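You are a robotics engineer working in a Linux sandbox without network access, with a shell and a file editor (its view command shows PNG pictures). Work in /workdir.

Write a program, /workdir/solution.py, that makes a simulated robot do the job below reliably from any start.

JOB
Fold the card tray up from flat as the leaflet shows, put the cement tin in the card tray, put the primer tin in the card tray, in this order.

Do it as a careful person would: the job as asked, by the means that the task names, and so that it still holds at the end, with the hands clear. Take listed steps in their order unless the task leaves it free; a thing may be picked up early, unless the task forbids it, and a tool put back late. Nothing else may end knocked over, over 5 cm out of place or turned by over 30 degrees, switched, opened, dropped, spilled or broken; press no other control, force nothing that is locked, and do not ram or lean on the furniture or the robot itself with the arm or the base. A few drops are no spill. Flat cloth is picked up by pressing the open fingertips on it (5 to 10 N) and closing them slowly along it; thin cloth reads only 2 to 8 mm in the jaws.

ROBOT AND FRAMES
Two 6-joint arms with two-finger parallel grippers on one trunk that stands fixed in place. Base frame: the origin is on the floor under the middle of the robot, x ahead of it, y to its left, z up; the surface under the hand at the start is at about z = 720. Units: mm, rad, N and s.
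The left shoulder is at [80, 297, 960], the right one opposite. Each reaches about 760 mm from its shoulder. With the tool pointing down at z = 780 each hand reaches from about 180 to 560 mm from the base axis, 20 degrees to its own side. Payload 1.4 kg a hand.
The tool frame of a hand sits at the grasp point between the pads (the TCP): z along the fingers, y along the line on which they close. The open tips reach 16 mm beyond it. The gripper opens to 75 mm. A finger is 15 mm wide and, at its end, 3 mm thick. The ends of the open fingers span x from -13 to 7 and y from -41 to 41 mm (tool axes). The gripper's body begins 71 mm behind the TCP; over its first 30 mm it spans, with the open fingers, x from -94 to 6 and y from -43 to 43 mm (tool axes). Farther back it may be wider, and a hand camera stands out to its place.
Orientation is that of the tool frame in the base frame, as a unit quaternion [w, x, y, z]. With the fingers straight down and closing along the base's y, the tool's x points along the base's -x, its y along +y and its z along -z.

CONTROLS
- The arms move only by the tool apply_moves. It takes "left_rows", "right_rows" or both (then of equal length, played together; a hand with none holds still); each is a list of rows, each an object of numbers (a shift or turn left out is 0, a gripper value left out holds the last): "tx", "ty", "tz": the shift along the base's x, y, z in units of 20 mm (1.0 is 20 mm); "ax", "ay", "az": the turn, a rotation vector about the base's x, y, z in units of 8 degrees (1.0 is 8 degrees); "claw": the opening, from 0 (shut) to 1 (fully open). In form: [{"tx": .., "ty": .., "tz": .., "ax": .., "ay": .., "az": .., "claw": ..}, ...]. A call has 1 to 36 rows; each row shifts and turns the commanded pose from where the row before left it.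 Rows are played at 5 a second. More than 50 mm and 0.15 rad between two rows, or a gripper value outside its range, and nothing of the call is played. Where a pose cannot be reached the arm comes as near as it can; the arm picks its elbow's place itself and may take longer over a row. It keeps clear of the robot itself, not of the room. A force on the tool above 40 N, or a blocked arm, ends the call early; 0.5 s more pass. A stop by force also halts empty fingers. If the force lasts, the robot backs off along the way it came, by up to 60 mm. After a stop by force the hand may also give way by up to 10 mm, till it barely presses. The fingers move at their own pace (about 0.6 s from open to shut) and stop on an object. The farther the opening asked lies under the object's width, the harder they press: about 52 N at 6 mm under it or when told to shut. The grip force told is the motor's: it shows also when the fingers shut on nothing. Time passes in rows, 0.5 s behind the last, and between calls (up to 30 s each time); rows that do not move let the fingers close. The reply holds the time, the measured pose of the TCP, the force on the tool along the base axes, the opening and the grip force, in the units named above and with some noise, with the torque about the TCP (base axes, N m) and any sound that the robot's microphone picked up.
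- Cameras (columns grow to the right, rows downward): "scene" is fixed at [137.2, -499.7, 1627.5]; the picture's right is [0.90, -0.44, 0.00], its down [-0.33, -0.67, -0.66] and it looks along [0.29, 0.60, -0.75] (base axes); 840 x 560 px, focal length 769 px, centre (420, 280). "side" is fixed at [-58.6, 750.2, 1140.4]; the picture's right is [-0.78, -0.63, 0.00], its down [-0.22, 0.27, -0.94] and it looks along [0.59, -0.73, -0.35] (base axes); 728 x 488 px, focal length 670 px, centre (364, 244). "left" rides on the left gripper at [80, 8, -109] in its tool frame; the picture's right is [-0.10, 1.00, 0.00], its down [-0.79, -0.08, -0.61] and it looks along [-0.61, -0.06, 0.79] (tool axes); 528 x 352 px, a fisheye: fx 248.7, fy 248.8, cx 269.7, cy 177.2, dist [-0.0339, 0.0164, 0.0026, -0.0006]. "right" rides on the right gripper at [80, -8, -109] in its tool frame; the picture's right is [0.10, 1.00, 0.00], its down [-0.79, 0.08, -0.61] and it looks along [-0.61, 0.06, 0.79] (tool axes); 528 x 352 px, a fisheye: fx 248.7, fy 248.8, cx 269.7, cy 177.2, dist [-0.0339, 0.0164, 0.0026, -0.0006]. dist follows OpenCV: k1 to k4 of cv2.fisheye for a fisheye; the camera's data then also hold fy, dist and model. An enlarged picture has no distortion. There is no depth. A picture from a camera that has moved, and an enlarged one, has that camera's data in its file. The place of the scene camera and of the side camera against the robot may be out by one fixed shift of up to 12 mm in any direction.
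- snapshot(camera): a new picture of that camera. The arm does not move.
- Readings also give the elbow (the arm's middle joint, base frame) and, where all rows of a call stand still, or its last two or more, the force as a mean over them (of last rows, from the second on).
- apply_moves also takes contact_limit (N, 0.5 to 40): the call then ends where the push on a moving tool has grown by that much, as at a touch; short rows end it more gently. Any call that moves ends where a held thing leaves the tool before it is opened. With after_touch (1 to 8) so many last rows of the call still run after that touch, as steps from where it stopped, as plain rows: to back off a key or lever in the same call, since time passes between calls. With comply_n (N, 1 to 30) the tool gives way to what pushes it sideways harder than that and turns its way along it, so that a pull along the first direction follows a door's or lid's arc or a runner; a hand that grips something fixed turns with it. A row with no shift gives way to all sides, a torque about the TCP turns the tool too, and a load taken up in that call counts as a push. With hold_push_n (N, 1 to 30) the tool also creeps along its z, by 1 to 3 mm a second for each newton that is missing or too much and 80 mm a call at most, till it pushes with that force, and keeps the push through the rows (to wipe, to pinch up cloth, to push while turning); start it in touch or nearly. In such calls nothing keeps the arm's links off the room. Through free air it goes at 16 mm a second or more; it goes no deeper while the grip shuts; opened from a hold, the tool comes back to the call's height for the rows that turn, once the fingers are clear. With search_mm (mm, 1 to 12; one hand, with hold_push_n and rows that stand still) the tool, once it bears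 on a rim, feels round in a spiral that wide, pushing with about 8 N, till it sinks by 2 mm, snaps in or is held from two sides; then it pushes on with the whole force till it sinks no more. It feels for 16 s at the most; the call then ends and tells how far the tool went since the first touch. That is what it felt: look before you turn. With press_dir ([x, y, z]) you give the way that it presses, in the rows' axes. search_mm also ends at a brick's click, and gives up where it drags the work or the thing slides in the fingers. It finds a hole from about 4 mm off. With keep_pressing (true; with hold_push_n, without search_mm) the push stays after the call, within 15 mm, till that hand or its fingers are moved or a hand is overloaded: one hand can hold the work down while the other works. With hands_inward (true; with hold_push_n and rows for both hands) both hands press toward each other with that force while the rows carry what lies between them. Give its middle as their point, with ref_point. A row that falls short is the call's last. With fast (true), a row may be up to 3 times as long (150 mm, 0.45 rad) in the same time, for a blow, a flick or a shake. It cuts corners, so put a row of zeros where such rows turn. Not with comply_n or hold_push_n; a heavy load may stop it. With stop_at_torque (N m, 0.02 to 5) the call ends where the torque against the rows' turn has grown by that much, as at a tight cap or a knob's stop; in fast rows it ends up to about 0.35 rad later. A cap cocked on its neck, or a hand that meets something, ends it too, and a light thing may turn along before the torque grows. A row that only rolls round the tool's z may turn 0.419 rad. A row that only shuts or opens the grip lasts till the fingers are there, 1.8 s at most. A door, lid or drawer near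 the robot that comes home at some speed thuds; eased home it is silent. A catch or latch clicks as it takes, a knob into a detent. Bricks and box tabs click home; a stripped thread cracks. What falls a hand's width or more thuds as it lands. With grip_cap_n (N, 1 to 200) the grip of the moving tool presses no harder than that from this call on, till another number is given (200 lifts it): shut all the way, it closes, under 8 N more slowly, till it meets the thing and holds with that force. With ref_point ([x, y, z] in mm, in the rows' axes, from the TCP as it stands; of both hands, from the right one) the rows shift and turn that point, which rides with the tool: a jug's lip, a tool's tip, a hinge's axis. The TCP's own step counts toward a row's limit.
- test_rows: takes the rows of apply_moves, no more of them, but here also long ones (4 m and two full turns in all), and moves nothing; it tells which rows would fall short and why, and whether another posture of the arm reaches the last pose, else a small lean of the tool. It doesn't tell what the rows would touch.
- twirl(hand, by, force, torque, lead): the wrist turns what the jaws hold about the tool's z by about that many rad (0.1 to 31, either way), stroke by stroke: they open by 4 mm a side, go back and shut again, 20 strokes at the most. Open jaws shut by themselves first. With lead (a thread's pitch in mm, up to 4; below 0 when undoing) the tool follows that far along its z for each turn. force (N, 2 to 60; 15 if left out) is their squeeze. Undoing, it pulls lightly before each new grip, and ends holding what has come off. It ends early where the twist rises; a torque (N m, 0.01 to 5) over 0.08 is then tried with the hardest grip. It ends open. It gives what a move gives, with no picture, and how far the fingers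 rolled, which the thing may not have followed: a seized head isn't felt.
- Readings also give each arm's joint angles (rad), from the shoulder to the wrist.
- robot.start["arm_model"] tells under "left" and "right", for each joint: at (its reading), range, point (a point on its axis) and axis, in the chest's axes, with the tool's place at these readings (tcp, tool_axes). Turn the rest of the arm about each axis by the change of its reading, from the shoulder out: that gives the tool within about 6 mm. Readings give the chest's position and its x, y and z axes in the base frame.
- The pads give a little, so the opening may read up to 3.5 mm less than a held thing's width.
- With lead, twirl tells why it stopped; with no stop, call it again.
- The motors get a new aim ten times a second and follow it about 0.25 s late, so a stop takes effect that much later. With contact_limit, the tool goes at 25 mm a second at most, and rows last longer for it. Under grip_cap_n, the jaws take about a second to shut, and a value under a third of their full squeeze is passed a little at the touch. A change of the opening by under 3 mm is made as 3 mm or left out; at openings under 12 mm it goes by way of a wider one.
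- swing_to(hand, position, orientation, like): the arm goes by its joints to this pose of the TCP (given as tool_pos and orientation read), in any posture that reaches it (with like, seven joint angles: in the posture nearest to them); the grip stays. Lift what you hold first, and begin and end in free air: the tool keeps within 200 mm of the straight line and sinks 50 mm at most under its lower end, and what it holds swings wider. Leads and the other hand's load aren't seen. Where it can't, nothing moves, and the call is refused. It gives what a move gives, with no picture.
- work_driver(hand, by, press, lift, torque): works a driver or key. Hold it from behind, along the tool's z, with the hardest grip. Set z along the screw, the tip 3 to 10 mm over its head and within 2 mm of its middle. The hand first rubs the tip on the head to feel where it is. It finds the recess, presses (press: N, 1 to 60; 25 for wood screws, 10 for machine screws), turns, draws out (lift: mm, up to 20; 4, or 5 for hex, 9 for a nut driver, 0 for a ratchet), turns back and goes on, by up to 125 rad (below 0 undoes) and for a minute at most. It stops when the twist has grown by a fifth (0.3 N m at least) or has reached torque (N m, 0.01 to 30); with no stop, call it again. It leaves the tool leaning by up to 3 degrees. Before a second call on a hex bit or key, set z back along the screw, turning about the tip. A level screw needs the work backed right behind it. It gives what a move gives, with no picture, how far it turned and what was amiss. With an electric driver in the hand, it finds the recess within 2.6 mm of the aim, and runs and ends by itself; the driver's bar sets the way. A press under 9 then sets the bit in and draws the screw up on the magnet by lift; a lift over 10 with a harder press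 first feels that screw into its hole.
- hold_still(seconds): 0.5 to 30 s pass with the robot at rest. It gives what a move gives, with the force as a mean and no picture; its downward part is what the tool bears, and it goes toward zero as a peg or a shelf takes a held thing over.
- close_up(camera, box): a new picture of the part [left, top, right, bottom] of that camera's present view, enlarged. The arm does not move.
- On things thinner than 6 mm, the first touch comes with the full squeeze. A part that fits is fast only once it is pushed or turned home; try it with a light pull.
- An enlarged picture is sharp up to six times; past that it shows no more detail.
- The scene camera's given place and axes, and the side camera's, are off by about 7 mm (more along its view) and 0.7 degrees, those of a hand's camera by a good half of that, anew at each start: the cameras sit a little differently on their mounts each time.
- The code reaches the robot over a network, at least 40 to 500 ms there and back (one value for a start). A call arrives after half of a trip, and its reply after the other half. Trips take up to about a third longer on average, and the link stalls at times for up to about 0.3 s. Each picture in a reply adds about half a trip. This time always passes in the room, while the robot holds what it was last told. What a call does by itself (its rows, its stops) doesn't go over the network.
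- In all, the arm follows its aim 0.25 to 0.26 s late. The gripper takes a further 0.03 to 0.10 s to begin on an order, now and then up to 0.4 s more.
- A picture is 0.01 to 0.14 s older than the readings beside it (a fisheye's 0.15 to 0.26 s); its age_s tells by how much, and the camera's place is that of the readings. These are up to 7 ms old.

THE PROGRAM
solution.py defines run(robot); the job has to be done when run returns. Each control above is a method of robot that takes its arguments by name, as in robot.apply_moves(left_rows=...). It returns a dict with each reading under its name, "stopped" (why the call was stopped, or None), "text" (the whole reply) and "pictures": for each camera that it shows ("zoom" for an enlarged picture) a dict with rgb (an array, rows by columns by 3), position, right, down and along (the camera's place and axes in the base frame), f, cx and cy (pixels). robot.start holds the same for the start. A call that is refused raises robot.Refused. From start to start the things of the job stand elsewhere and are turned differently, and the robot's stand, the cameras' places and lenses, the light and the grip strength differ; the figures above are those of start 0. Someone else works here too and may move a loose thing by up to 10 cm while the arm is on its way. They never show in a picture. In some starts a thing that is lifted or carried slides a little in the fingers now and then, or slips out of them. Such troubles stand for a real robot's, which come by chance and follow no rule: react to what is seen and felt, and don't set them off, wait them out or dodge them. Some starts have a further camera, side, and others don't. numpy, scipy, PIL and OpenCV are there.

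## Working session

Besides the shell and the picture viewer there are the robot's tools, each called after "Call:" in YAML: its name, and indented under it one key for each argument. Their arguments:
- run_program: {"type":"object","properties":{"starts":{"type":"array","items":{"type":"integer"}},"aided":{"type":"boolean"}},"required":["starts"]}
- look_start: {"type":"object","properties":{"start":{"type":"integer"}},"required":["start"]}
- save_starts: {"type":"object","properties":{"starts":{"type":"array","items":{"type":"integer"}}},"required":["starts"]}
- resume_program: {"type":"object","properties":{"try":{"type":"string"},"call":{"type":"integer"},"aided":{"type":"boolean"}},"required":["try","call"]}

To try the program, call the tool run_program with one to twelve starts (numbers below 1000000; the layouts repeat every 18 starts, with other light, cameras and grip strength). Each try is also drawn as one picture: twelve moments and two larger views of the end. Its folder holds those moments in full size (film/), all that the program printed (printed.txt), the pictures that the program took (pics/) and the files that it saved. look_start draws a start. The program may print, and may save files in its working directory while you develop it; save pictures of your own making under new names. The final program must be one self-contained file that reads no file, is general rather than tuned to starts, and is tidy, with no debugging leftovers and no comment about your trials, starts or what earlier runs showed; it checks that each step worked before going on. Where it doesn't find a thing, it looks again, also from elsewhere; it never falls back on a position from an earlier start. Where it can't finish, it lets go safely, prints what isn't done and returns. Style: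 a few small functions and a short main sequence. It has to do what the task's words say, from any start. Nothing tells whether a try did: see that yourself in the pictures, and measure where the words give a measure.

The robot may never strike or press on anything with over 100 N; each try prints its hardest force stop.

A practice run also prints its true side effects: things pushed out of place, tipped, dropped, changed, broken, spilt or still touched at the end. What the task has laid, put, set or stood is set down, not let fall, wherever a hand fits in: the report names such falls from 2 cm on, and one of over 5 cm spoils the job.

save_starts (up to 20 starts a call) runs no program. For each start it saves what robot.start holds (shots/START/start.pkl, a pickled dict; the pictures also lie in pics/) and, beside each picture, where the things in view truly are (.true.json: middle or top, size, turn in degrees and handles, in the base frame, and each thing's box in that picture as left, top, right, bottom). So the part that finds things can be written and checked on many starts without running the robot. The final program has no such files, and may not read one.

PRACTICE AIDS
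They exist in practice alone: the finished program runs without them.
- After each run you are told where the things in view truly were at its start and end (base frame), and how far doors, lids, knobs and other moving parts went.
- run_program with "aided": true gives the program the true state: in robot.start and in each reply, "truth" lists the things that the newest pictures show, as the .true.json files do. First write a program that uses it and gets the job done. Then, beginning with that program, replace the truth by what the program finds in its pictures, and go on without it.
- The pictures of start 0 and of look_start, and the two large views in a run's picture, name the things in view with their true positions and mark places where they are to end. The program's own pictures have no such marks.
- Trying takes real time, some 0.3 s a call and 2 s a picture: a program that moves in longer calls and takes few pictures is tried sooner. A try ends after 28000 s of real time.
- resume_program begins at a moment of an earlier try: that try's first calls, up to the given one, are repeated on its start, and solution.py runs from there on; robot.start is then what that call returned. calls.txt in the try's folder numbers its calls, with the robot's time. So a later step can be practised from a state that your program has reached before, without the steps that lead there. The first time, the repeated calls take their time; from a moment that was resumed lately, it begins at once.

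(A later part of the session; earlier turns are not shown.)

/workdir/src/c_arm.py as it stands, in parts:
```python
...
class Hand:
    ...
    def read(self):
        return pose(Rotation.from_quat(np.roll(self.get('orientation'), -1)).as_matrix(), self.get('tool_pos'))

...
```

```bash
cd /workdir; cat src/c_arm.py; cat src/hooks.py; cat build.sh
```

```text
# ---------------------------------------------------------------- the arms

TIP = pose(p=(0, 0, 16))
STIFFNESS = np.array([80, 80, 80, 10, 10, 10.0])  # of the joints, in N m per rad
JOINTS = [0, 1, 3, 4, 5, 6]  # the readings of the six joints that move


class Chain:
    """Forward and inverse kinematics of one arm."""

    def __init__(self, start, name):
        model, chest = start['arm_model'][name], np.array(start['chest position'])
        self.at, self.limits = np.array(model['at'])[JOINTS], np.array(model['range'])[JOINTS]
        self.points, self.axes = np.array(model['point'])[JOINTS] + chest, unit(np.array(model['axis'])[JOINTS])
        self.tool = pose(Rotation.from_matrix(np.array(model['tool_axes']).T).as_matrix(), model['tcp'] + chest)

    def forward(self, q):
        """The tool's pose, and each joint's axis and a point on it."""
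        T, directions, points = np.eye(4), [], []
        turns = Rotation.from_rotvec(self.axes * (q - self.at)[:, None]).as_matrix()
        for turn, axis, point in zip(turns, self.axes, self.points):
            directions.append(T[:3, :3] @ axis)
            points.append(apply(T, point))
            T = T @ pose(turn, point - turn @ point)
        return T @ self.tool, np.array(directions), np.array(points)

    def inverse(self, goal, q, offset):
        """The joint angles near q that reach goal, within the limits shifted by offset; None if there are none."""
        for _ in range(60):
            T, directions, points = self.forward(q)
            miss = np.r_[(goal - T)[:3, 3] / 200, np.radians(turn_of(goal[:3, :3] @ T[:3, :3].T))]
            if np.abs(miss).max() < 2e-4:
                return q
            J = np.r_[np.cross(directions, T[:3, 3] - points).T / 200, directions.T]
            step = np.linalg.solve(J.T @ J + 2e-4 * np.eye(6), J.T @ miss)
            q = np.clip(q + step * min(1, 0.4 / np.abs(step).max()), *(self.limits.T + offset + [[0.03], [-0.03]]))
        return None


class Hand:
    """One arm. It takes and gives true poses of the fingertips' middle, allowing for the errors of its readings."""

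    def __init__(self, world, name):
        self.world, self.name, self.chain = world, name, Chain(world.reply, name)
        self.command, self.seen_at, self.holding = self.read(), self.joints(), 0.0
        self.mount = fit_mount(View(world.reply['pictures'][name]), self.read(), self.get('opening'))

    def get(self, key):
        return self.world.reply[f'{self.name}_{key}']

    def joints(self):
        return np.array(self.get('joint angles'))[JOINTS]

    def read(self):
        return pose(Rotation.from_quat(np.roll(self.get('orientation'), -1)).as_matrix(), self.get('tool_pos'))

    def tool(self, error):
        true = pose(p=error[6:]) @ self.chain.forward(self.joints() + np.radians(error[:6]))[0]
        return true @ np.linalg.inv(self.chain.forward(self.joints())[0]) @ self.read()

    def tip(self):
        return self.tool(self.world.x[ERROR[self.name]]) @ TIP

    def follow(self, tips, push=(0, 0, 0)):
        """The joint readings to ask for so that the fingertips pass these poses, as far as they are in reach."""
        error = self.world.x[ERROR[self.name]]
        offset, shift = np.radians(error[:6]), pose(p=-error[6:])
        q, commands = self.joints() + offset, []
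        for tip in tips:
            goal = shift @ tip @ np.linalg.inv(TIP)
            q = self.chain.inverse(goal, q, offset)
            if q is None and not commands:
                q = self.chain.inverse(goal, self.chain.at * (1, 1, 1, 1, 1, 0), offset)
            if q is None:
                break
            directions, points = self.chain.forward(q)[1:]
            commands.append(q - offset + np.cross(directions, (shift @ tip)[:3, 3] - points) @ push / 1000 / STIFFNESS)
        return commands

    def solve(self, tips, push=(0, 0, 0)):
        commands = self.follow(tips, push)
        if len(commands) < len(tips):
            raise Trouble(f'the {self.name} hand cannot reach {tips[len(commands)][:3, 3].round()}')
        return commands

    def reaches(self, *tips):
        return len(self.follow(tips)) == len(tips)

    def rows_to(self, goal, step, angle):
        shift, turn = (goal - self.command)[:3, 3], turn_of(goal[:3, :3] @ self.command[:3, :3].T)
        count = int(np.ceil(max(1, np.linalg.norm(shift) / step, np.linalg.norm(turn) / angle)))
        self.command = goal
        return [dict(zip(('tx', 'ty', 'tz', 'ax', 'ay', 'az'), (np.r_[shift / 20, turn / 8] / count).tolist()))] * count

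    def rows(self, joints, step, angle):
        return [row for q in joints for row in self.rows_to(self.chain.forward(q)[0], step, angle)]

    def play(self, rows, opening=None, rest=0, **options):
        """Play rows. A stop, a pose out of reach and a lost grip are troubles; card that yields to the jaws is not."""
        if opening is not None:
            rows = [dict(rows[0], claw=opening / 75)] + rows[1:]
        rows, hands = rows + [{}] * rest, self.world.hands.values()
        for first in range(0, len(rows), 36):
            reply = self.world.call('apply_moves', **{self.name + '_rows': rows[first:first + 36]}, **options)
            short = 'out of reach' in reply['text']
            for hand in hands if reply['stopped'] else [self] * short:
                hand.command = hand.read()
            for hand in hands:
                if hand.get('opening') < 0.5 * hand.holding:
                    hand.holding = 0.0
                    raise Trouble(f'the {hand.name} hand lost its grip')
            if short or reply['stopped'] and 'left the tool' not in reply['stopped']:
                raise Trouble(reply['stopped'] or f'the {self.name} hand fell short')
            if reply['stopped']:
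                return

    def move(self, *tips, opening=None, rest=0, step=25, angle=7, push=(0, 0, 0)):
        self.play(self.rows(self.solve(tips, push), step, angle), opening, rest)

    def travel(self, tip, opening=None, rest=2):
        """Go to tip through free air, with all joints turning evenly."""
        now, goal = self.joints(), self.solve([tip])[0]
        self.play(self.rows(np.linspace(now, goal, 2 + int(np.abs(goal - now).max() / 0.1))[1:], 40, 8.4), opening, rest)

    def settle(self, tip):
        """Go to tip in free air, and make up for the sag and friction of the joints."""
        self.move(tip, step=15, rest=1)
        goal, self.command = self.command, self.read()
        self.play(self.rows_to(goal, 10, 5), rest=1)

    def rise(self, height):
        """Draw back a little along the fingers and go up to this height, as well as the arm can."""
        if self.tip()[2, 3] < height:
            goal = back(self.read(), 20)
            self.play(self.rows_to(goal, 10, 5) + self.rows_to(up(goal, height - self.tip()[2, 3]), 20, 5), rest=1)

    def jaws(self, opening, force=200):
        self.play([{}], opening, rest=2, grip_cap_n=force)

    def pinch(self, width, force=60):
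        """Shut the jaws, and check that they hold something about this thick."""
        self.jaws(0, force)
        if abs(self.get('opening') - width) > 1.1 + 0.08 * width:
            raise Trouble(f'the {self.name} jaws read {self.get("opening")} mm, not {width}')
        self.holding = width

    def let_go(self, opening=36, rise=25):
        """Take the load off the arm, open the jaws, and draw back along the fingers."""
        tip, self.holding = self.tip(), 0.0
        self.move(tip, opening=(opening + self.get('opening')) / 2, rest=2)
        self.move(back(tip, 20), back(tip, 35), up(back(tip, 50), rise), opening=opening, step=15)


# ---------------------------------------------------------------- what is known

PLACE, LIFT, ANGLES = slice(0, 3), slice(3, 6), slice(6, 18)
ERROR = {'left': slice(18, 27), 'right': slice(27, 36), 'scene': slice(36, 42), 'side': slice(42, 48)}
NEAR, WIDE = (12, 8, 5, 3, 2), (30, 20, 12, 8, 5, 3, 2)  # how far from the expected edges to look, in pixels


class World:
    """The card's place and hinge angles and the errors of arms and cameras, as a mean x and a covariance."""

    def __init__(self, robot):
        self.robot, self.reply = robot, robot.start
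        self.clicks = self.snags = self.searches = 0
        self.edge, self.tins, self.picked = None, {}, {}
        self.rest = {FRONT: 0.0, BACK: 0.0}  # the angles to which the long walls spring back
        arm, camera = [1.0, 1.5, 1.5, 4, 3, 3, 12, 12, 8], [8, 8, 8, 0.5, 0.5, 0.5]
        self.x = np.r_[450, 250, 90, np.zeros(45)]
        self.cov = np.diag(np.r_[30, 30, 10, np.full(15, 0.01), arm, arm, camera, camera] ** 2)
        self.hands = {name: Hand(self, name) for name in ('left', 'right')}
        self.left, self.right = self.hands.values()
        self.fixed = [name for name in ('scene', 'side') if name in robot.start['pictures']]

    def call(self, control, **arguments):
        reply = getattr(self.robot, control)(**arguments)
        self.reply = reply if 'left_tool_pos' in reply else self.reply
        self.clicks += 'click' in reply['text']
        return reply

    def frame(self):
        return on_table(*self.x[PLACE])

    def place_at(self, frame):
        self.x[PLACE] = *frame[:2, 3], np.degrees(np.arctan2(frame[1, 0], frame[0, 0]))

    def angles(self, x=None):
        return dict(zip(HINGES, (self.x if x is None else x)[ANGLES]))

    def angle(self, hinge):
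        return self.angles()[hinge]

    def poses(self, x=None, changed=()):
        x = self.x if x is None else x
        return panel_poses(x[PLACE], {**self.angles(x), **dict(changed)}, x[LIFT])

    def reset(self, part, value, sigma):
        index = np.arange(len(self.x))[part]
        self.x[index] = value
        self.cov[index, :] = self.cov[:, index] = 0
        self.cov[index, index] = np.square(sigma)

    def expect(self, hinge, angle, sigma=3):
        self.reset([ANGLES.start + HINGES.index(hinge)], angle, sigma)

    def expect_all(self, hinges, angles, sigma):
        for hinge, angle in zip(hinges, angles):
            self.expect(hinge, angle, sigma)

    def loosen(self, shift, turn):
        self.cov[PLACE, PLACE] += np.diag(np.square([shift, shift, turn]))

    def flip(self):
        """Name the card's parts anew after it has been turned round."""
        order = np.arange(len(self.x))
        order[ANGLES] = [ANGLES.start + HINGES.index((name[0], *(-k for k in name[1:]))) for name in HINGES]
        self.x, self.cov = self.x[order], self.cov[np.ix_(order, order)]
        self.x[2] = (self.x[2] + 270) % 360 - 90
        self.rest = {FRONT: self.rest[BACK], BACK: self.rest[FRONT]}

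    def camera(self, name, view, x):
        if name in self.hands:
            return self.hands[name].tool(x[ERROR[name]]) @ self.hands[name].mount
        return view.given @ nudge(x[ERROR[name]])

    def view(self, name):
        view = View(self.call('snapshot', camera=name)['pictures'][name])
        view.T = self.camera(name, view, self.x)
        return view

    def fit(self, name, view, reaches):
        """Fit everything to the card's edges in a view of the camera name."""
        if name in self.hands:
            hand = self.hands[name]
            moved, hand.seen_at = min(1.0, 0.1 + np.linalg.norm(hand.joints() - hand.seen_at)), hand.joints()
            self.cov[ERROR[name], ERROR[name]] += np.diag([0.04] * 6 + [1.0] * 3) * moved
        x, prior, steps = self.x.copy(), np.linalg.inv(self.cov), 0.01 * np.eye(len(self.x))
        view.T = self.camera(name, view, x)
        for reach in reaches:
            matches = rim_matches(view, self.poses(x), reach)
            if not matches:
                return
            edge, normal = (np.concatenate([match[k] for match in matches]) for k in (2, 3))

            def misses(poses, T):
                points = np.concatenate([apply(poses[panel], local) for panel, local, _, _ in matches])
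                return ((view.pixels(points, T) - edge) * normal).sum(1)
            for _ in range(2):
                poses, jacobian = self.poses(x), np.zeros((len(edge), len(x)))
                miss = misses(poses, view.T)
                for i in range(ANGLES.stop):
                    jacobian[:, i] = (misses(self.poses(x + steps[i]), view.T) - miss) / 0.01
                for i in range(len(x))[ERROR[name]]:
                    jacobian[:, i] = (misses(poses, self.camera(name, view, x + steps[i])) - miss) / 0.01
                H, g = robust_terms(miss, jacobian, reach / 3)
                x = x - np.linalg.solve(prior + H, prior @ (x - self.x) + g)
                view.T = self.camera(name, view, x)
        self.x, self.cov = x, np.linalg.inv(prior + H)

    def measure(self, view, hinge):
        """Find the angle of a long wall or an ear, or the shape of the left flap, with no guess to start from."""
        group, shapes = (FLAP, FLAP_SHAPES) if hinge in FLAP else ([hinge], np.arange(0, 98, 2)[:, None])

        def score(shape):
            poses = self.poses(changed=zip(group, shape))
            return (view.card * view.silhouette(poses)).sum() + 200 * flute_score(view, poses, hinge)
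        shape = max(shapes, key=score)
        self.expect_all(group, shape, 1 if shape[0] == 0 or min(shape) > 85 and hinge in FLAP else 6)

    def look(self, name, reaches=NEAR, measure=()):
        """Take a picture and fit the card to it. It is a trouble if the card is not about where it should be."""
        before, view = (self.x.copy(), self.cov.copy()), self.view(name)
        for _ in range(2 if measure else 1):
            self.cov = before[1].copy()
            for hinge in measure:
                self.measure(view, hinge)
            self.fit(name, view, reaches)
            reaches = (5, 3, 2)
        if agreement(view, self.poses()) < 0.5:
            self.x, self.cov = before
            raise Trouble('the card is not where it was')
        return view


# ================================================================ DEV HOOKS (not in the final program)
import pickle, base64, time, traceback
np.set_printoptions(precision=1, suppress=True, linewidth=200)
_call, _look, _attempt, _view = World.call, World.look, attempt, World.view
def log(*a):
    with open('log.txt', 'a') as f: print(*a, file=f)
def short(n): return n[0][0] + ''.join('+' if k > 0 else '-' for k in n[1:])
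def est(w): return f"{w.x[:3]} " + ' '.join(f"{short(n)}={w.angle(n):.0f}" for n in HINGES if abs(w.angle(n)) > 2)
def true(w):
    T = getattr(w, 'truth', {}); t = T.get('card tray', {})
    s = ' '.join(''.join(a[0] for a in n.split()[2:]) + '=%d' % t['now'] for n, t in sorted(T.items()) if 'now' in t and abs(t['now']) > 3)
    return f"{np.array(t.get('centre', [0])).astype(int)} {t.get('yaw')} t{t.get('tilt')} {s}" if T else ''
def state(w):
    d = {k: v for k, v in w.__dict__.items() if k not in ('robot', 'reply', 'hands', 'left', 'right', 'last')}
    hands = {h: {k: (v.__dict__ if k == 'chain' else v) for k, v in a.__dict__.items() if k != 'world'} for h, a in w.hands.items()}
    return pickle.dumps((d, hands, {k: v for k, v in w.reply.items() if k not in ('pictures', 'text', 'truth')}))
def revive(blob, robot=None):
    d, hands, reply = pickle.loads(blob)
    w = World.__new__(World); w.__dict__.update(d); w.picked = w.picked if isinstance(w.picked, dict) else {}; w.snags = d.get('snags', 0); w.rest = d.get('rest', {FRONT: 65, BACK: 75}); w.robot = robot; w.hands = {}; w.reply = reply
    for h, a in hands.items():
        hand = w.hands[h] = Hand.__new__(Hand); hand.__dict__.update(a); hand.world = w
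        hand.chain = Chain.__new__(Chain); hand.chain.__dict__.update(a['chain'])
    w.left, w.right = w.hands.values()
    return w
def call(w, control, **arguments):
    reply = _call(w, control, **arguments)
    w.n = getattr(w, 'n', 0) + 1
    if reply.get('truth'): w.truth = {**getattr(w, 'truth', {}), **{t['name']: t for t in reply['truth']}}
    for h in w.hands:
        if h + '_rows' in arguments:
            rows = arguments[h + '_rows']; t = np.linalg.inv(w.frame()) @ w.hands[h].tip()
            log(w.n, f"{reply['time']:.0f}s", h[0], len(rows), [round(r['claw'] * 75) for r in rows if 'claw' in r] or '', '->', t[:3, 3].round(), (t[:3, 2] * 57.3).round(), 'F', np.round(reply[h + '_wrist_force']), 'o', f"{reply[h + '_opening']}g{reply[h + '_gripper_force']:.0f}", (reply['stopped'] or '')[:70])
    for l in reply['text'].split('\n'):
        if control == 'apply_moves' and not l.startswith(('stops so', 'time', 'left_', 'right_', 'chest', 'left joints', 'right joints', 'truth', 'stopped')): log('   NOTE', l[:200])
    if control == 'apply_moves' and WATCH and getattr(w, 'step', '') in WATCH:
        r = w.robot.test_rows(left_rows=[{}]); w.n += 1
        if 'click' in r['text']: w.clicks += 1; log('   NOTE heard click in test_rows')
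        if r.get('truth'): w.truth = {t['name']: t for t in r['truth']}; log('      true', true(w))
    return reply
def view(w, name):
    v = w.last = _view(w, name)
    pic = dict(v.lens); pic['rgb'] = cv2.imencode('.png', pic['rgb'])[1]
    pickle.dump((name, pic, state(w)), open(f'v{w.n:03d}.pkl', 'wb'))
    return v
def draw(v, poses, scale=2):
    im = cv2.resize(v.lens['rgb'][..., ::-1], None, fx=scale, fy=scale, interpolation=cv2.INTER_CUBIC)
    for line in outlines(poses):
        cv2.polylines(im, [np.round((np.clip(v.pixels(line), -3000, 3000) + 0.5) * scale - 0.5).astype(np.int32)], True, (255, 0, 255), 1)
    return im
def look(w, name, reaches=NEAR, measure=()):
    before = w.x.copy(); t = time.process_time()
    try:
        v = _look(w, name, reaches, measure); tag = ''
        return v
    except Trouble:
        tag = 'FAILED'; raise
    finally:
        v = w.last; cv2.imwrite(f'v{w.n:03d}.jpg', draw(v, w.poses()))
        log(w.n, 'LOOK', name[0], tag, f'agree {agreement(v, w.poses()):.2f} cpu {time.process_time() - t:.1f}', est(w), '| true', true(w))
_find_tin = find_tin
def find_tin(view, tin, area):
    r = _find_tin(view, tin, area); log('   TIN', tin, r[0], round(float(r[1]), 2)); return r
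def attempt(w, step):
    arguments = (); w.step = step.__name__; log('=====', step.__name__)
    if ONCE:
        try: step(w, *arguments); ok = True
        except Trouble as t: print(t); ok = False
    else: ok = _attempt(w, step, *arguments)
    log('DONE', step.__name__, ok, f"call {w.n} {w.reply['time']:.0f}s", true(w))
    if VERBOSE or not ok: print(step.__name__, 'ok' if ok else 'FAILED', f"call {w.n} {w.reply['time']:.0f}s", *([true(w)] if VERBOSE else []))
    return ok
_stand_clear = stand_clear
def stand_clear(w):
    log('   stand clear', traceback.format_exc().strip().split('\n')[-1]); _stand_clear(w)
World.call, World.look, World.view = call, look, view
CK, LAST, WATCH, VERBOSE, ONCE, AGAIN = None, 99, (), False, False, False
def run(robot):
    w, first = (revive(base64.b64decode(CK[1]), robot), CK[0]) if CK else (World(robot), 0)
    w.reply = robot.start
    if AGAIN: find_again(w)
    for index, step in list(enumerate(STEPS))[first:LAST + 1]:
        if not attempt(w, step): return
        open(f'ck{index + 1}.pkl', 'wb').write(state(w))
    if LAST > 20: stand_clear(w)
#!/bin/bash
# build.sh final | build.sh [-c runs/X/ckN.pkl] ['python lines to append']
cd /workdir
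python3 - "$@" <<'PY'
import sys, base64, re
a = sys.argv[1:]
s = '\n\n\n'.join(open(f'src/{n}.py').read().strip('\n') for n in ('a_geo', 'b_vis', 'c_arm', 'd_steps')) + '\n'
if a[:1] != ['final']:
    s += open('src/hooks.py').read()
    open('dev/core.py', 'w').write(s)
    if a[:1] == ['-c']:
        s += f"CK = ({re.search(r'ck([0-9]+)', a[1]).group(1)}, '{base64.b64encode(open(a[1], 'rb').read()).decode()}')\n"; a = a[2:]
    if a[:1] == ['-v']:
        import pickle
        s += f"CK = ({a[2]}, '{base64.b64encode(pickle.load(open(a[1], 'rb'))[2]).decode()}')\n"; a = a[3:]
    s += '\n'.join(a) + '\n'
open('solution.py', 'w').write(s)
PY
python3 -m py_compile solution.py; date
```

```bash
cd /workdir; sed -n 1,320p src/d_steps.py
```

```text
# ---------------------------------------------------------------- finding and moving the card

DOWN = axes(-Z, -X)
LAYER, END_WALL, TIN = 2.1, 8.8, 51.0  # what the jaws read on the card, on a finished end wall and on a tin


def find_card(w):
    """Find the flat blank, and the counter's front edge, on which two pictures have to agree."""
    gaps = []
    for x in (290, 262, 305, 250):
        w.left.travel(pose(DOWN, (x, 260, 900)), 75)
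        views = {name: w.view(name) for name in [*w.fixed, 'left']}
        w.reset(PLACE, search_card(views.values(), w.x[PLACE], {}, range(0, 180, 3))[1], (20, 20, 8))
        for name, view in views.items():
            w.fit(name, view, WIDE)
        if agreement(views['left'], w.poses()) > 0.5:
            w.edge = find_counter_edge(views['left'], w.x[PLACE])
            if any(abs(w.x[0] - w.edge - gap) < 4 for gap in gaps):
                return
            gaps.append(w.x[0] - w.edge)
    raise Trouble('the card or the edge of the counter is not to be seen')


def likely_folds(w):
    """The hinge angles that the card may have once the hands have let go of it."""
    for shape in FLAP_SHAPES if 10 < w.angle(FLAP[0]) < 80 else [()]:
        angles = {**w.angles(), **dict(zip(FLAP, shape))}
        yield angles if max(angles['outer', 1], angles['outer', -1]) > 80 else {**angles, **w.rest}


def find_again(w):
    """Look for the card from above, and measure its folds anew."""
    w.left.travel(pose(DOWN, (np.clip(w.x[0] - 120, 290, 400), np.clip(w.x[1], 100, 520), 900)), 75)
    views, turns = [w.view(name) for name in [*w.fixed, 'left']], w.x[2] + np.arange(-45, 46, 3)
    unfinished = [end for end in (-1, 1) if not closed(w, end)]
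    _, place, angles = max(((*search_card(views, w.x[PLACE], angles, turns), angles) for angles in likely_folds(w)),
                           key=lambda found: found[0])
    w.reset(PLACE, place, (12, 12, 5))
    w.reset(LIFT, 0, 0.01)
    for hinge, angle in angles.items():
        w.expect(hinge, angle, 5 if angle > 10 else 1)
    w.look('left', WIDE)
    for end in unfinished:
        hinges = [*FLAP[:end > 0], *WALLS, *([] if closed(w, end) else [('ear', end, 1), ('ear', end, -1)])]
        if any(w.angle(hinge) > 35 for hinge in hinges):
            w.loosen(4, 2)
            inspect(w, end, [hinge for hinge in hinges if w.angle(hinge) > 35])


def closed(w, end):
    return w.angle(('outer', end)) > 80


def inspect(w, end, measure=(), u=130, h=100):
    """Look at one end of the tray from over its middle line, or from as near there as the arm gets."""
    tips = [pose(p=-nearer * X) @ w.frame() @ pose(rot(Z, swing) @ axes(-Z, -end * X), (end * u, 0, h))
            for swing in (0, 20, -20, 45, -45, 90, -90) for nearer in (0, 40, 80)]
    w.left.travel(next(filter(w.left.reaches, tips), tips[0]), 75)
    w.look('left', WIDE, measure)


def drag(w, shift, turn):
    """Slide the card with the open fingertips pressed on it. It follows 3/4 of their way and 1/3 of their twist."""
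    def usable(tip):
        return tip[0, 3] > w.edge + 5 and hand.reaches(tip, pose(p=(12, 0, 70)) @ tip)

    def path(spot):
        return list(takewhile(usable, (pose(p=1.35 * share * shift) @ w.frame()
                                       @ pose(rot(Z, twist * (share - 0.5)) @ axes(-Z, Y), (*spot, CARD))
                                       for share in np.linspace(0, 1, 9))))
    hand, press = w.left, -10 * Z
    twist = np.clip(3 * turn - 0.06 * np.linalg.norm(shift), -60, 60)
    spot = max([(0, 15 if w.angle(BACK) > 30 else 0), (0, 30), (0, 60), (80, 60), (-80, 60)], key=lambda s: len(path(s)))
    check(len(path(spot)) > 1, 'the card is out of reach')
    hand.travel(up(path(spot)[0], 60), 75)
    w.look('left')
    tips = path(spot)
    check(len(tips) > 1, 'the card is out of reach')
    hand.settle(up(tips[0], 5))
    hand.move(tips[0], push=press / 5, step=4)
    hand.move(tips[0], push=press, step=8)
    hand.move(*tips[1:], step=10, angle=4, rest=2, push=press + 5 * unit(shift))
    tip = hand.tip()
    w.x[:2] += (tip - tips[0])[:2, 3] / 1.35
    hand.move(tip, push=press, step=10)
    hand.move(up(tip, 5), up(tip, 70))
    find_again(w)


def drag_to_edge(w):
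    """Slide the card till the left part of its front wall overhangs the counter, clear of the robot's body."""
    def miss(turn):
        goal = w.edge - 9.5, 550 + 2.8 * max(0, turn - 90), TABLE
        return goal - apply(on_table(*w.x[:2], turn), (70, 51.5, 0))
    for _ in range(7):
        turn, off = w.x[2], miss(w.x[2])
        if abs(off[0]) < 10 and -30 < off[1] < 15 and 74 < turn < 118:
            return
        gain = np.linalg.norm(off) / 20
        drag(w, miss(turn + np.clip(90 - turn, -gain, gain)), 90 - turn)
    raise Trouble('the card does not slide to the edge')


def wall_at(frame, angle):
    """The pose of the front wall at this angle, with the floor at frame."""
    return up(frame, CARD / 2) @ about(51.5 * Y, X, angle)


def on_wall(u, height, lean=0, side=1, camera=-1):
    """The fingertips' pose astride a long wall, in that panel's frame, with the camera toward this end."""
    return pose(axes(-side * Y, camera * X) @ rot(Y, lean), (u, side * (51.5 + height), 0))


def pinch_flat_wall(w):
    """Take the flat front wall by its faces, over the counter's edge. Gives the grip."""
    def jaws(below=0.0, behind=0.0):
        R = (wall_at(w.frame(), slope) @ on_wall(70, 0, 10))[:3, :3]
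        return pose(R, apply(w.frame(), (70, 50.5, 10.5))) @ pose(p=(0, below, -behind))
    hand, slope = w.left, 38
    drag_to_edge(w)
    hand.travel(wall_at(w.frame(), 90) @ on_wall(70, 100, 10), 75, rest=0)
    hand.move(wall_at(w.frame(), 60) @ on_wall(70, 90, 10), jaws(12, 60), rest=2)
    w.look('left')
    hand.move(jaws(12, 5), step=15)
    hand.settle(jaws(4))
    hand.move(jaws(), step=5)
    hand.pinch(LAYER)
    w.x[:2] = apply(w.frame(), -13 * Y)[:2]
    w.expect(FRONT, slope - 2, 4)
    w.loosen(6, 2)
    w.reset(LIFT, (1, 1, 0), (3, 2, 0.5))
    w.fit('left', w.view('left'), WIDE)
    u, v, _ = apply(np.linalg.inv(w.poses()[FRONT]), hand.tip()[:3, 3])
    w.reset(LIFT, 0, 0.01)
    return on_wall(u, v - 51.5, 10)


def take(w, panel, grip, changed=()):
    """Bring the left hand's fingers down over a standing panel, and shut them on it. Gives the grip."""
    def target(distance):
        return back(w.poses(changed=changed)[panel] @ grip, distance)
    w.left.travel(target(60), 40)
    w.look('left')
    w.left.move(target(10), step=15)
    w.left.settle(target(0))
    w.left.pinch(LAYER)
    return grip


def route(w, stations):
    """The way from where the card is through stations (x, y, turn, the front wall's angle), in small turns."""
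    way = [np.r_[w.x[PLACE], w.angle(FRONT)]]
    for station in np.array(stations, float):
        way += list(np.linspace(way[-1], station, 2 + int(np.abs(station - way[-1])[2:].max() / 7.5))[1:])
    return way[1:]


def grips_along(way, grip):
    return [wall_at(on_table(x, y, turn), angle) @ grip for x, y, turn, angle in way]


def carry(w, grip, stations, press):
    """Lead the held front wall through stations, pressing the card on the counter."""
    try:
        w.left.move(*grips_along(route(w, stations), grip), step=15, angle=7.9, rest=1, push=-press * Z)
    finally:
        wall = w.left.tip() @ np.linalg.inv(grip)
        w.expect(FRONT, np.degrees(np.arctan2(wall[2, 1], wall[2, 2])))
        w.place_at(wall @ np.linalg.inv(wall_at(np.eye(4), w.angle(FRONT))))
        w.rest[FRONT] = max(w.rest[FRONT], min(75, 0.64 * w.angle(FRONT) - 14))


def set_free(w, angle):
    """Let go of the front wall, which springs back to about this angle."""
    w.expect(FRONT, angle, 6)
    w.loosen(6, 3)
    w.left.let_go()


def work_x(w, nearest=395):
    return max(nearest, w.edge + 70)


def bring(w, y, turn, end, nearest=395, slack=25):
    """Slide the tray by its front wall to a place along the counter, taking a new grip where the wrist runs out."""
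    def reach(grip):
        return len(w.left.follow([back(w.poses()[FRONT] @ grip, 60), *grips_along(way, grip)])) - 1
    x = work_x(w, nearest)
    for _ in range(3):
        if np.linalg.norm(w.x[:2] - (x, y)) < slack and abs(w.x[2] - turn) < 0.28 * slack:
            return
        angle = w.angle(FRONT)
        way = route(w, [(x, y, turn, min(90, angle + 3))])
        grip = max(on_wall(0, 17), on_wall(0, 17, camera=1), key=reach)
        count = reach(grip) - (reach(grip) < len(way))
        check(count > 0, 'the tray is out of reach')
        carry(w, take(w, FRONT, grip), way[:count], 1)
        set_free(w, angle)
        inspect(w, end)


# ---------------------------------------------------------------- folding

def raise_wall(w):
    """Take the front wall and bend it past upright. Gives the grip."""
    if w.angle(FRONT) > 30:
        return take(w, FRONT, on_wall(60, 15, 10))
    grip = pinch_flat_wall(w)
    carry(w, grip, [(w.edge + 70, 480, 90, 45)], 1)
    carry(w, grip, [(min(w.edge + 70, 400), np.interp(w.edge, (305, 340), (480, 420)), 90, 111)], 5)
    return grip


def fold_first_wall(w):
    """Crease the front wall as far as it bends, since it springs back by half, and turn it to the back."""
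    if w.angle(BACK) < 70:
        grip, edge = raise_wall(w), w.edge
        via = [s for s in ((edge + 20, 440, 45, 85), (edge + 10, 380, 0, 85)) if s[2] < w.x[2]]
        carry(w, grip, [(*w.x[PLACE], 85), *via, (min(edge + 63, 390), 400, -45, 90)], 2)
        carry(w, grip, [(*w.x[:2], -45, 154)], 10)
        carry(w, grip, [(*w.x[:2], -45, 84)], 1)
        carry(w, grip, [(edge + 42, 480, -90, 84)], 0)
        set_free(w, 76)
        w.flip()
        inspect(w, -1, u=60)


def fold_second_wall(w):
    grip = raise_wall(w)
    place = (w.edge + 70, 300, 90) if w.edge < 315 else (w.edge + 57, 270, 102)
    carry(w, grip, [(*w.x[PLACE], 85), (*place, 85)], 2)
    carry(w, grip, [(*w.x[:2], place[2], 128)], 8)
    carry(w, grip, [(*w.x[:2], place[2], 85), (work_x(w), 380, 82, 72)], 1)
    set_free(w, 66)
    inspect(w, -1)
    check(w.angle(FRONT) > 55, 'the long wall does not stay up')


def fold_ear(w, end, side):
    """Pinch an ear and roll it inward, far past square, with its wall held upright."""
    ear, wall = ('ear', end, side), ('wall', side)
    grip = pose(axes(-side * Y, -side * end * X) @ rot(Y, 0 if side > 0 else -20),
                (end * (136 if side > 0 else 141), side * 68.5, 0))
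    bring(w, *((380, 83) if end < 0 else (265, 99)), end)
    rest, start = w.angle(wall), w.angle(ear)
    lean = rest if side > 0 else 86

    def joints(angle, upright, press):
        tip = w.poses(changed={wall: lean + (88 - lean) * np.clip(upright, 0, 1), ear: angle})[ear] @ grip
        return w.left.solve([tip], -press * Z)[0]
    take(w, ear, grip, {wall: lean})
    there = [joints(a, (a - start) / 40, np.interp(a, (0, 90), (3, 12))) for a in np.linspace(start, 158, 16)[1:]]
    w.expect(ear, 80, 10)
    w.left.play(w.left.rows(there, 25, 7.9), rest=3)
    w.left.play(w.left.rows([joints(a, (a - 88) / 22, 2) for a in np.linspace(148, 88, 7)], 25, 7.9), rest=1)
    w.left.let_go(30)
    w.expect(wall, rest, 4)
    w.loosen(6, 4)
    inspect(w, end, [ear])
    check(w.angle(ear) > 70, 'the ear does not stay folded')


def fold_ears(w):
    for end in (-1, 1):
        for side in (-1, 1):
            if w.angle(('ear', end, side)) < 70:
                fold_ear(w, end, side)


def clamp(w, h, width, force, press=0):
    """Take the tray's right end with the right hand, the jaws along the tray. Gives the grip in the tray's frame."""
    def at(height):
        return w.frame() @ pose(rot(X, -42) @ axes(-Z, Y), (-105.5, -10, height))
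    w.right.travel(at(110), 45)
    w.look('right', (45, *WIDE))
    for height in (60, 25):
        w.right.move(at(height), step=15, rest=2)
        w.look('right')
    w.right.settle(at(h + 4))
    w.right.move(at(h), push=-press * Z, step=4)
    w.right.pinch(width, force)
    return np.linalg.inv(w.frame()) @ w.right.tip()


def tip_tray(w, hold, tilt, press):
    """With the right hand, raise the tray's left end or press it down."""
    w.right.move(w.frame() @ about(-108.3 * X, -Y, tilt) @ hold, step=8, angle=4, rest=1, push=-press * Z)


def at_flap(w, u, h, tilt=50, opening=0):
    """The left hand with its jaws along the tray, leaning outward, and the tip of its leading finger at (u, h)."""
    return w.frame() @ pose(rot(Y, tilt) @ axes(-Z, Y), (u, 10, h)) @ pose(p=(0, opening / 2, 0))


def sweep(w, stations, lag=(0, 0, 0)):
    """Lead the finger through stations (u, h, tilt, opening, push along u, push along h), making up for its lag."""
    for u, h, tilt, opening, along, upward in stations:
        goal = at_flap(w, u, h, tilt, opening)
        w.left.move(pose(p=lag) @ goal, opening=opening, step=8, angle=5, rest=1, push=w.frame()[:3, :3] @ (along, 0, upward))
        lag = lag + 0.7 * (goal - w.left.tip())[:3, 3]
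    return lag


def raise_flap(w, hold):
    """Get a finger under the left flap and crease it over the ears."""
    if w.angle(FLAP[0]) < 35:
        w.left.travel(at_flap(w, 238, 60, 40), 0, rest=0)
        tip_tray(w, hold, 11, 2)
        w.left.move(at_flap(w, 222, 12), step=12)
        w.left.settle(at_flap(w, 183, 10))
        w.left.move(at_flap(w, 178, 24), step=8)
        tip_tray(w, hold, 0, 3)
        tip_tray(w, hold, -3, 8)
        w.expect_all(FLAP, (48, 27, 3), 8)
        sweep(w, [(168, 45, 50, 10, -1, 1), (150, 64, 50, 25, -1.5, 0.7), (122, 76, 50, 38, -2, 0),
                  (90, 72, 50, 38, -3.5, -1), (77, 58, 33, 38, -3.5, -2.5)])
        w.left.move(*[at_flap(w, *spot, 38) for spot in ((100, 74, 50), (135, 76, 50), (175, 80, 45), (180, 120, 35))], step=12)
        tip_tray(w, hold, 0, 2)
        w.loosen(3, 2)
    inspect(w, 1, [FLAP[0], *WALLS], h=115)
```

```bash
cd /workdir; sed -n 320,620p src/d_steps.py
```

```text
    inspect(w, 1, [FLAP[0], *WALLS], h=115)
    check(w.angle(FLAP[0]) > 35, 'the flap does not stay up')


def beside_flap(side):
    """A grip on a long wall in which the left hand keeps off both the raised flap and the right hand."""
    return on_wall(65, 18, -18, side, camera=1)


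def straighten(w, side):
    """Set a long wall upright. Its right ear slides along in the eased clamp, which then keeps it there."""
    def at(angle):
        return w.poses(changed={wall: angle})[wall] @ grip

    def reached():
        """The hand's angle, less what the wall pries the jaws open and what the tray gives."""
        return 87 + turn_of(at(90)[:3, :3].T @ hand.tip()[:3, :3]) @ axis - 1.85 * (hand.get('opening') - LAYER)
    hand, wall = w.left, ('wall', side)
    grip = take(w, wall, beside_flap(side))
    axis = grip[:3, :3].T @ (side * X)
    w.right.jaws(0, 25)
    hand.move(at(w.angle(wall)), push=-6 * Z, step=8)
    for angle in (92, 94, 96, 98, 100, 102):
        hand.move(at(angle), push=-10 * Z, angle=3, step=8, rest=2)
        if reached() > 87.3:
            break
    w.right.jaws(0, 60)
    hand.move(at(89), rest=1)
    hand.let_go()
    w.expect(wall, 89)
    w.loosen(2, 1)
    inspect(w, 1, WALLS, h=115)


def roll_flap(w, hold):
    """Crease the flap's top over the ears, and bend its inner wall down into the tray."""
    tip_tray(w, hold, -3, 8)
    w.left.travel(at_flap(w, 180, 120, 40, 25), 25)
    w.look('left')
    w.left.settle(at_flap(w, 178, 72, 47, 25))
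    w.expect_all(FLAP, (50, 55, 33), 10)
    lag = sweep(w, [(150, 64, 50, 25, -1.5, 0.7), (122, 76, 50, 38, -2, 0), (98, 68, 50, 38, -3.5, -1),
                    (89, 56, 40, 31, -3.5, -5)])
    height = w.left.tip()[2, 3]
    lag = sweep(w, [(87, 44, 25, 27, -3, -8)], lag)
    if height - w.left.tip()[2, 3] < 6.5 and w.snags < 3:
        w.snags += 1
        raise Trouble('the flap has caught on a long wall')
    sweep(w, [(74, 38, 18, 40, -3, -4), (73, 21, 6, 38, -2, -3), (80, 15, 0, 31, 0, -4), (86, 11, 0, 25, 0, -4)], lag)


def latch_flap(w):
    """Squeeze the rolled flap and stroke its inner wall down, till the tab has found the slot and clicks."""
    def astride(gap, h, press=0):
        hand.move(at_flap(w, 110.5 - gap, h, 0, gap), step=5, rest=1, push=-press * Z)
    hand, clicks = w.left, w.clicks
    astride(18, 10)
    for gap, force in [(11.5, 200), *[(9.2, 5), (9.4, 200), (9.0, 7), (9.8, 200)] * 3]:
        with suppress(Trouble):
            hand.jaws(gap, force)
            astride(10, 10, 11)
            hand.jaws(6)
        astride(10, 10)
        if w.clicks > clicks:
            break
        hand.jaws(17)
        astride(17, 28, -3)
    hand.let_go()
    check(w.clicks > clicks, 'the tab did not click')
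    w.expect_all(FLAP, (90, 88, 92), 1)
    w.expect_all([*WALLS, ('ear', 1, 1), ('ear', 1, -1)], [89] * 4, 1.5)


def finish_end(w):
    """Press the end wall's top level, let go of the tray, and see that the end stays closed."""
    def on_top(h):
        return w.frame() @ pose(DOWN, (103, 0, h))
    w.left.travel(on_top(75), 30, rest=0)
    w.left.settle(on_top(57))
    w.left.move(on_top(51), push=-14 * Z, step=6, rest=2)
    w.left.move(on_top(55), on_top(100))
    w.right.let_go(30, 40)
    w.right.travel(pose(DOWN, (330, -150, 960)), rest=0)
    w.loosen(4, 2)
    inspect(w, 1, FLAP[:1])
    check(closed(w, 1), 'the end wall sprang open')


def clamp_ears(w):
    """Clamp both right ears with the right hand, while the left holds the front wall up. Gives the right's grip."""
    bring(w, 265, 99, 1)
    grip = take(w, FRONT, beside_flap(1))
    carry(w, grip, [(max(405, w.edge + 76), 270, 110, 79)], 1)
    carry(w, grip, [(*w.x[PLACE], 88.5)], 11)
    w.loosen(4, 3)
    hold = clamp(w, 7, LAYER, 60, 3)
    w.left.let_go()
    return hold


def close_first_end(w):
    """The clamp on the right ears keeps the long walls upright while the left end is closed."""
    if not closed(w, 1):
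        fold_ears(w)
        hold = clamp_ears(w)
        raise_flap(w, hold)
        for side in (-1, 1, -1, 1):
            if w.angle(('wall', side)) < 85.5:
                straighten(w, side)
        check(min(w.angle(FRONT), w.angle(BACK)) > 82, 'the long walls do not stay upright')
        roll_flap(w, hold)
        latch_flap(w)
    finish_end(w)


def turn_round(w):
    bring(w, 270, -70, -1)
    w.flip()


def close_second_end(w):
    """The right hand holds the finished end while the other one is closed."""
    if not closed(w, 1):
        bring(w, 270, 110, 1, slack=16)
        hold = clamp(w, 14, END_WALL, 35)
        raise_flap(w, hold)
        roll_flap(w, hold)
        latch_flap(w)
    finish_end(w)


# ---------------------------------------------------------------- the tins

LOOKOUTS = [(-130, 0), (-220, 25), (-20, -20), (-80, 45)]  # the right hand's y and azimuth
HAND_PARTS = [((80, -8, -125), 24), ((40, -8, -115), 15), *[((0, side * y, z), 8) for side in (1, -1)
                                                           for y, z in ((38, -5), (42, -35), (52, -70))]]


def at_tin(foot, azimuth, tilt):
    """The fingertips' pose round the upper part of a tin, reaching for it from this azimuth."""
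    return pose(rot(Z, azimuth), foot) @ pose(rot(Y, -tilt) @ DOWN, (10, 0, 30))


def clears(tip, feet):
    """Whether the open hand and its camera keep off the tins that stand at these places."""
    gaps = [np.hypot(max(0, np.hypot(x, y) - 26), max(0, z - 70)) - radius
            for point, radius in HAND_PARTS for x, y, z in apply(tip, point) - np.reshape(feet, (-1, 3))]
    return min(gaps, default=99) > 10


def choose_azimuth(w, foot, tilt, others, spare=0):
    """The azimuth nearest to the arm's own direction from which the right hand can work at foot, or None."""
    radial = np.degrees(np.arctan2(foot[1] + 300, foot[0] - 60))
    for swing in sorted(range(-60, 61, 10), key=abs):
        tip = at_tin(foot, radial + swing, tilt)
        farther = pose(p=spare * rot(Z, radial) @ X) @ tip
        if clears(tip, others) and w.right.reaches(back(tip, 100), up(tip, -10), up(farther, 90)):
            return radial + swing
    return None


def spot_tin(w, view, tin, area):
    """Note where the view shows a tin standing in area. Tells whether it does."""
    foot, score = find_tin(view, tin, area)
    if score > 0.3:
        w.tins[tin] = foot
    return score > 0.3


def find_tins(w, tins):
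    """Look for these tins from one place after another, each time beginning with the next."""
    for _ in LOOKOUTS:
        y, azimuth = LOOKOUTS[w.searches % len(LOOKOUTS)]
        w.searches += 1
        w.right.travel(pose(rot(Z, azimuth) @ rot(Y, -20) @ DOWN, (370, y, 900)), 75)
        view = w.view('right')
        tins = [tin for tin in tins if not spot_tin(w, view, tin, (w.edge, 740, -440, 300))]
        if not tins:
            return
    raise Trouble(f'the {tins[0]} tin is not to be seen')


def pick_tin(w, tin, spot, others):
    """Take a tin with the steepest hand that reaches both it and its spot in the tray. Gives that tilt."""
    hand = w.right
    for tilt in range(25, 51, 5):
        azimuth = choose_azimuth(w, w.tins[tin], tilt, others, 8)
        if azimuth is not None and choose_azimuth(w, spot, tilt, others, 12) is not None:
            break
    else:
        raise Trouble(f'the {tin} tin is out of reach')
    for move, distance in ((hand.travel, 100), (hand.move, 55)):
        move(back(at_tin(w.tins[tin], azimuth, tilt), distance), opening=75, rest=2)
        check(spot_tin(w, w.view('right'), tin, around(w.tins[tin], 25)), f'the {tin} tin is not where it was')
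    grip = at_tin(w.tins[tin], azimuth, tilt)
    hand.settle(back(grip, 30))
    hand.move(grip, step=10, rest=1)
    hand.pinch(TIN, 40)
    w.picked[tin] = grip
    hand.move(up(grip, 90), step=12)
    return tilt


def set_down(hand, tip):
    hand.settle(up(tip, 62))
    hand.settle(up(tip, 12))
    hand.move(up(tip, -9), step=5, rest=2)
    hand.let_go(68, 30)
    hand.move(up(back(tip, 100), 60), rest=2)


def stands_at(w, spot):
    """Look from the right whether a tin stands at this spot in the tray."""
    w.right.travel(up(back(at_tin(spot, 45, 35), 100), 60), 68)
    return shows_tin(w.view('right'), spot)


def put_tin(w, tin, u, waiting):
    """Stand a tin in the tray, at u along its middle line."""
    def spot():
        return apply(w.frame(), (u, 0, CARD))
    bring(w, 188, 100, 1, nearest=345)
    w.left.travel(pose(DOWN, (330, 470, 920)), rest=0)
    if tin not in w.picked or not stands_at(w, spot()):
        find_tins(w, waiting)
        others = [foot for name, foot in w.tins.items() if name != tin]
        tilt = pick_tin(w, tin, spot(), others)
        azimuth = choose_azimuth(w, spot(), tilt, others)
        w.right.travel(up(at_tin(spot(), azimuth, tilt), 90))
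        w.loosen(4, 2)
        w.look('right', WIDE)
        set_down(w.right, at_tin(spot(), azimuth, tilt))
        check(stands_at(w, spot()), f'the {tin} tin is not seen standing in the tray')
    w.tins[tin] = spot()


def put_cement_tin(w):
    put_tin(w, 'cement', 30, ['cement', 'primer'])


def put_primer_tin(w):
    put_tin(w, 'primer', -52, ['primer'])


# ---------------------------------------------------------------- the job

def stand_clear(w):
    """Put a held tin back, let go of the card, and take the hands up and away."""
    with suppress(Trouble):
        if w.right.holding == TIN:
            *_, grip = w.picked.values()
            w.right.rise(TABLE + 125)
            w.right.travel(up(grip, 90))
            set_down(w.right, grip)
    for hand, y in ((w.left, 470), (w.right, -150)):
        hand.holding = 0.0
        with suppress(Trouble):
            hand.play(hand.rows_to(hand.read(), 15, 5), np.clip(hand.get('opening') + 15, 36, 75), rest=3)
        with suppress(Trouble):
            hand.rise(TABLE + 150)
        with suppress(Trouble):
            hand.travel(pose(DOWN, (330, y, 940)), rest=0)


def attempt(w, step):
    """Do a step. After a trouble, stand clear, look for the card again and try anew. Tells whether it got done."""
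    for count in range(5):
        try:
            if count and step is not find_card:
                find_again(w)
            step(w)
            return True
        except (Trouble, w.robot.Refused) as trouble:
            print(f'{step.__name__}: {trouble}')
            stand_clear(w)
    return False


STEPS = [find_card, fold_first_wall, fold_second_wall, fold_ears, close_first_end, turn_round, close_second_end,
         put_cement_tin, put_primer_tin]


def run(robot):
    w = World(robot)
    for index, step in enumerate(STEPS):
        if not attempt(w, step):
            print('Not done:', ', '.join(step.__name__.replace('_', ' ') for step in STEPS[index:]))
            return
    stand_clear(w)
    print('The tray is folded, and both tins stand in it.')
```

```bash
cd /workdir; ls runs/066_start36 runs/066_start36/film; head -70 runs/066_start36/log.txt | cut -c1-220; cat runs/066_start36/printed.txt; python3 - <<'E'
import pickle
d,h,r = pickle.loads(open('runs/066_start36/ck1.pkl','rb').read())
print(d['edge'], d['x'][:3], d['truth']['card tray'])
E
```

```text
runs/066_start36:
calls.txt
ck1.pkl
film
film.png
log.txt
pics
printed.txt
solution.py
v002.pkl
v003.pkl
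v004.pkl
v006.pkl
v007.pkl
v008.pkl
v010.pkl
v011.pkl
v012.pkl
v014.jpg
v014.pkl
v023.pkl
v024.pkl
v025.pkl
v026.jpg
v026.pkl
v032.pkl
v033.pkl
v034.pkl
v035.jpg
v035.pkl
v041.pkl
v042.pkl
v043.pkl
v044.jpg
v044.pkl
v050.pkl
v051.pkl
v052.pkl
v053.jpg
v053.pkl
v059.pkl
v060.pkl
v061.pkl
v062.jpg
v062.pkl

runs/066_start36/film:
00_0s.png
01_8s.png
02_13s.png
03_24s.png
04_39s.png
05_45s.png
06_51s.png
07_57s.png
08_67s.png
09_78s.png
10_83s.png
11_91s.png
===== find_card
1 3s l 12 [75] -> [  9. 160. 180.] [ -0.   0. -57.] F [ 1. -0.  0.] o 75.0g0 
5 8s l 4 [75] -> [-14. 277. 181.] [  0.   0. -57.] F [ 2.  1. -0.] o 75.0g0 
9 12s l 4 [75] -> [ -9. 235. 179.] [ -0.  -0. -57.] F [-2. -0. -0.] o 75.0g0 
DONE find_card True call 12 12s [538 239 721] -98.0 t0 
===== fold_first_wall
13 18s l 12 [75] -> [-0. 30. 64.] [  0.  -1. -57.] F [-3. -0.  0.] o 75.0g0 
14 LOOK l  agree 0.99 cpu 0.2 [537.5 235.2  82.1]  | true [538 239 721] -98.0 t0 
15 21s l 5  -> [-1. 29. 10.] [ -0.  -0. -57.] F [-4. -0.  0.] o 75.0g0 
16 22s l 2  -> [ 0. 29.  9.] [ -0.  -0. -57.] F [0. 1. 0.] o 75.0g0 
17 24s l 3  -> [ 1. 30.  1.] [ -0.  -0. -57.] F [-6.  1.  3.] o 75.0g0 
18 25s l 4  -> [-0. 30. -1.] [ -0.  -0. -57.] F [ 3.  0. 11.] o 75.0g0 
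19 33s l 36  -> [230. 258.  -6.] [  2.   3. -57.] F [ 0. -0.  3.] o 75.0g0 
20 35s l 2  -> [ 55.  93. -16.] [  1.   3. -57.] F [0. 0. 4.] o 75.0g0 
21 36s l 4  -> [57. 93. 59.] [  2.   3. -57.] F [ 1.  0. -0.] o 75.0g0 
   NOTE heard: thud
22 38s l 7 [75] -> [-11. 105. 177.] [  0.   1. -57.] F [ 1. -0.  1.] o 75.0g0 
26 LOOK l FAILED agree 0.49 cpu 0.2 [895.  415.   61.1]  | true [112 602   1] -74.0 t180 
   stand clear <run_path>.Trouble: the card is not where it was
27 43s l 4 [75] -> [-281.  542.  173.] [ -0.   1. -57.] F [ 1.  0. -0.] o 75.0g0 
28 45s l 5  -> [-225.  524.  217.] [  0.   0. -57.] F [-3. -1. -2.] o 75.0g0 
29 46s r 4 [75] -> [-1033.    32.   193.] [ -1.  -1. -57.] F [-0. -0.  0.] o 75.0g0 
30 49s r 9  -> [-766.  220.  220.] [ -0.   0. -57.] F [ 1. -0. -2.] o 75.0g0 
31 51s l 5 [75] -> [-240.  436.  177.] [ -0.   0. -57.] F [-2.  0. -1.] o 75.0g0 
35 LOOK l FAILED agree 0.50 cpu 0.3 [890.  415.   64.1]  | true [112 602   1] -74.0 t180 
   stand clear <run_path>.Trouble: the card is not where it was
36 55s l 4 [75] -> [-214.  444.  174.] [ -0.   0. -57.] F [ 0. -0. -1.] o 75.0g0 
37 57s l 3  -> [-195.  527.  216.] [ -0.   0. -57.] F [2. 0. 0.] o 75.0g0 
38 58s r 4 [75] -> [-752.  256.  219.] [ -0.   0. -57.] F [-1.  0. -0.] o 75.0g0 
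39 60s r 1  -> [-752.  256.  219.] [ -0.   0. -57.] F [4. 2. 1.] o 75.0g0 
40 62s l 5 [75] -> [-214.  445.  178.] [ -0.   0. -57.] F [-2.  0.  0.] o 75.0g0 
44 LOOK l FAILED agree 0.48 cpu 0.3 [890.  415.   64.1]  | true [112 602   1] -74.0 t180 
   stand clear <run_path>.Trouble: the card is not where it was
45 66s l 4 [75] -> [-214.  447.  174.] [ -0.   0. -57.] F [ 0.  0. -1.] o 75.0g0 
46 67s l 3  -> [-196.  529.  215.] [ -0.   0. -57.] F [4. 2. 0.] o 75.0g0 
47 69s r 4 [75] -> [-752.  256.  219.] [ -0.   0. -57.] F [ 1. -0. -1.] o 75.0g0 
48 70s r 1  -> [-752.  256.  220.] [ -0.   0. -57.] F [6. 1. 2.] o 75.0g0 
49 72s l 5 [75] -> [-217.  443.  177.] [ -0.   0. -57.] F [-1. -0. -0.] o 75.0g0 
53 LOOK l FAILED agree 0.49 cpu 0.2 [890.  415.   64.1]  | true [112 602   1] -74.0 t180 
   stand clear <run_path>.Trouble: the card is not where it was
54 76s l 4 [75] -> [-217.  444.  174.] [ -0.   0. -57.] F [ 0. -1.  0.] o 75.0g0 
55 78s l 3  -> [-194.  529.  217.] [ -0.   0. -57.] F [ 1.  1. -1.] o 75.0g0 
56 79s r 4 [75] -> [-752.  256.  220.] [ -0.   0. -57.] F [-0.  1. -0.] o 75.0g0 
57 80s r 1  -> [-753.  256.  220.] [ -0.   0. -57.] F [1. 1. 0.] o 75.0g0 
58 82s l 5 [75] -> [-214.  442.  179.] [  0.   0. -57.] F [-1. -0.  1.] o 75.0g0 
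62 LOOK l FAILED agree 0.49 cpu 0.2 [890.  415.   64.1]  | true [112 602   1] -74.0 t180 
   stand clear <run_path>.Trouble: the card is not where it was
63 86s l 4 [75] -> [-213.  443.  178.] [ -0.   0. -57.] F [0. 0. 1.] o 75.0g0 
64 88s l 3  -> [-195.  527.  215.] [ -0.   0. -57.] F [5. 2. 1.] o 75.0g0 
65 90s r 4 [75] -> [-753.  256.  220.] [ -0.   0. -57.] F [-0. -0.  1.] o 75.0g0 
66 91s r 1  -> [-753.  256.  220.] [ -0.   0. -57.] F [-0.  0. -0.] o 75.0g0 
DONE fold_first_wall False call 66 91s [112 602   1] -74.0 t180 
fold_first_wall: the card is not where it was
fold_first_wall: the card is not where it was
fold_first_wall: the card is not where it was
fold_first_wall: the card is not where it was
fold_first_wall: the card is not where it was
fold_first_wall FAILED call 66 91s
317.0 [538.2226885  234.76315409  81.99599006] {'name': 'card tray', 'centre': [538.0, 239.0, 721.0], 'size': [216.0, 103.0, 3.0], 'yaw': -98.0, 'tilt': 0, 'foot_top_z': [720.0, 723.0]}
```

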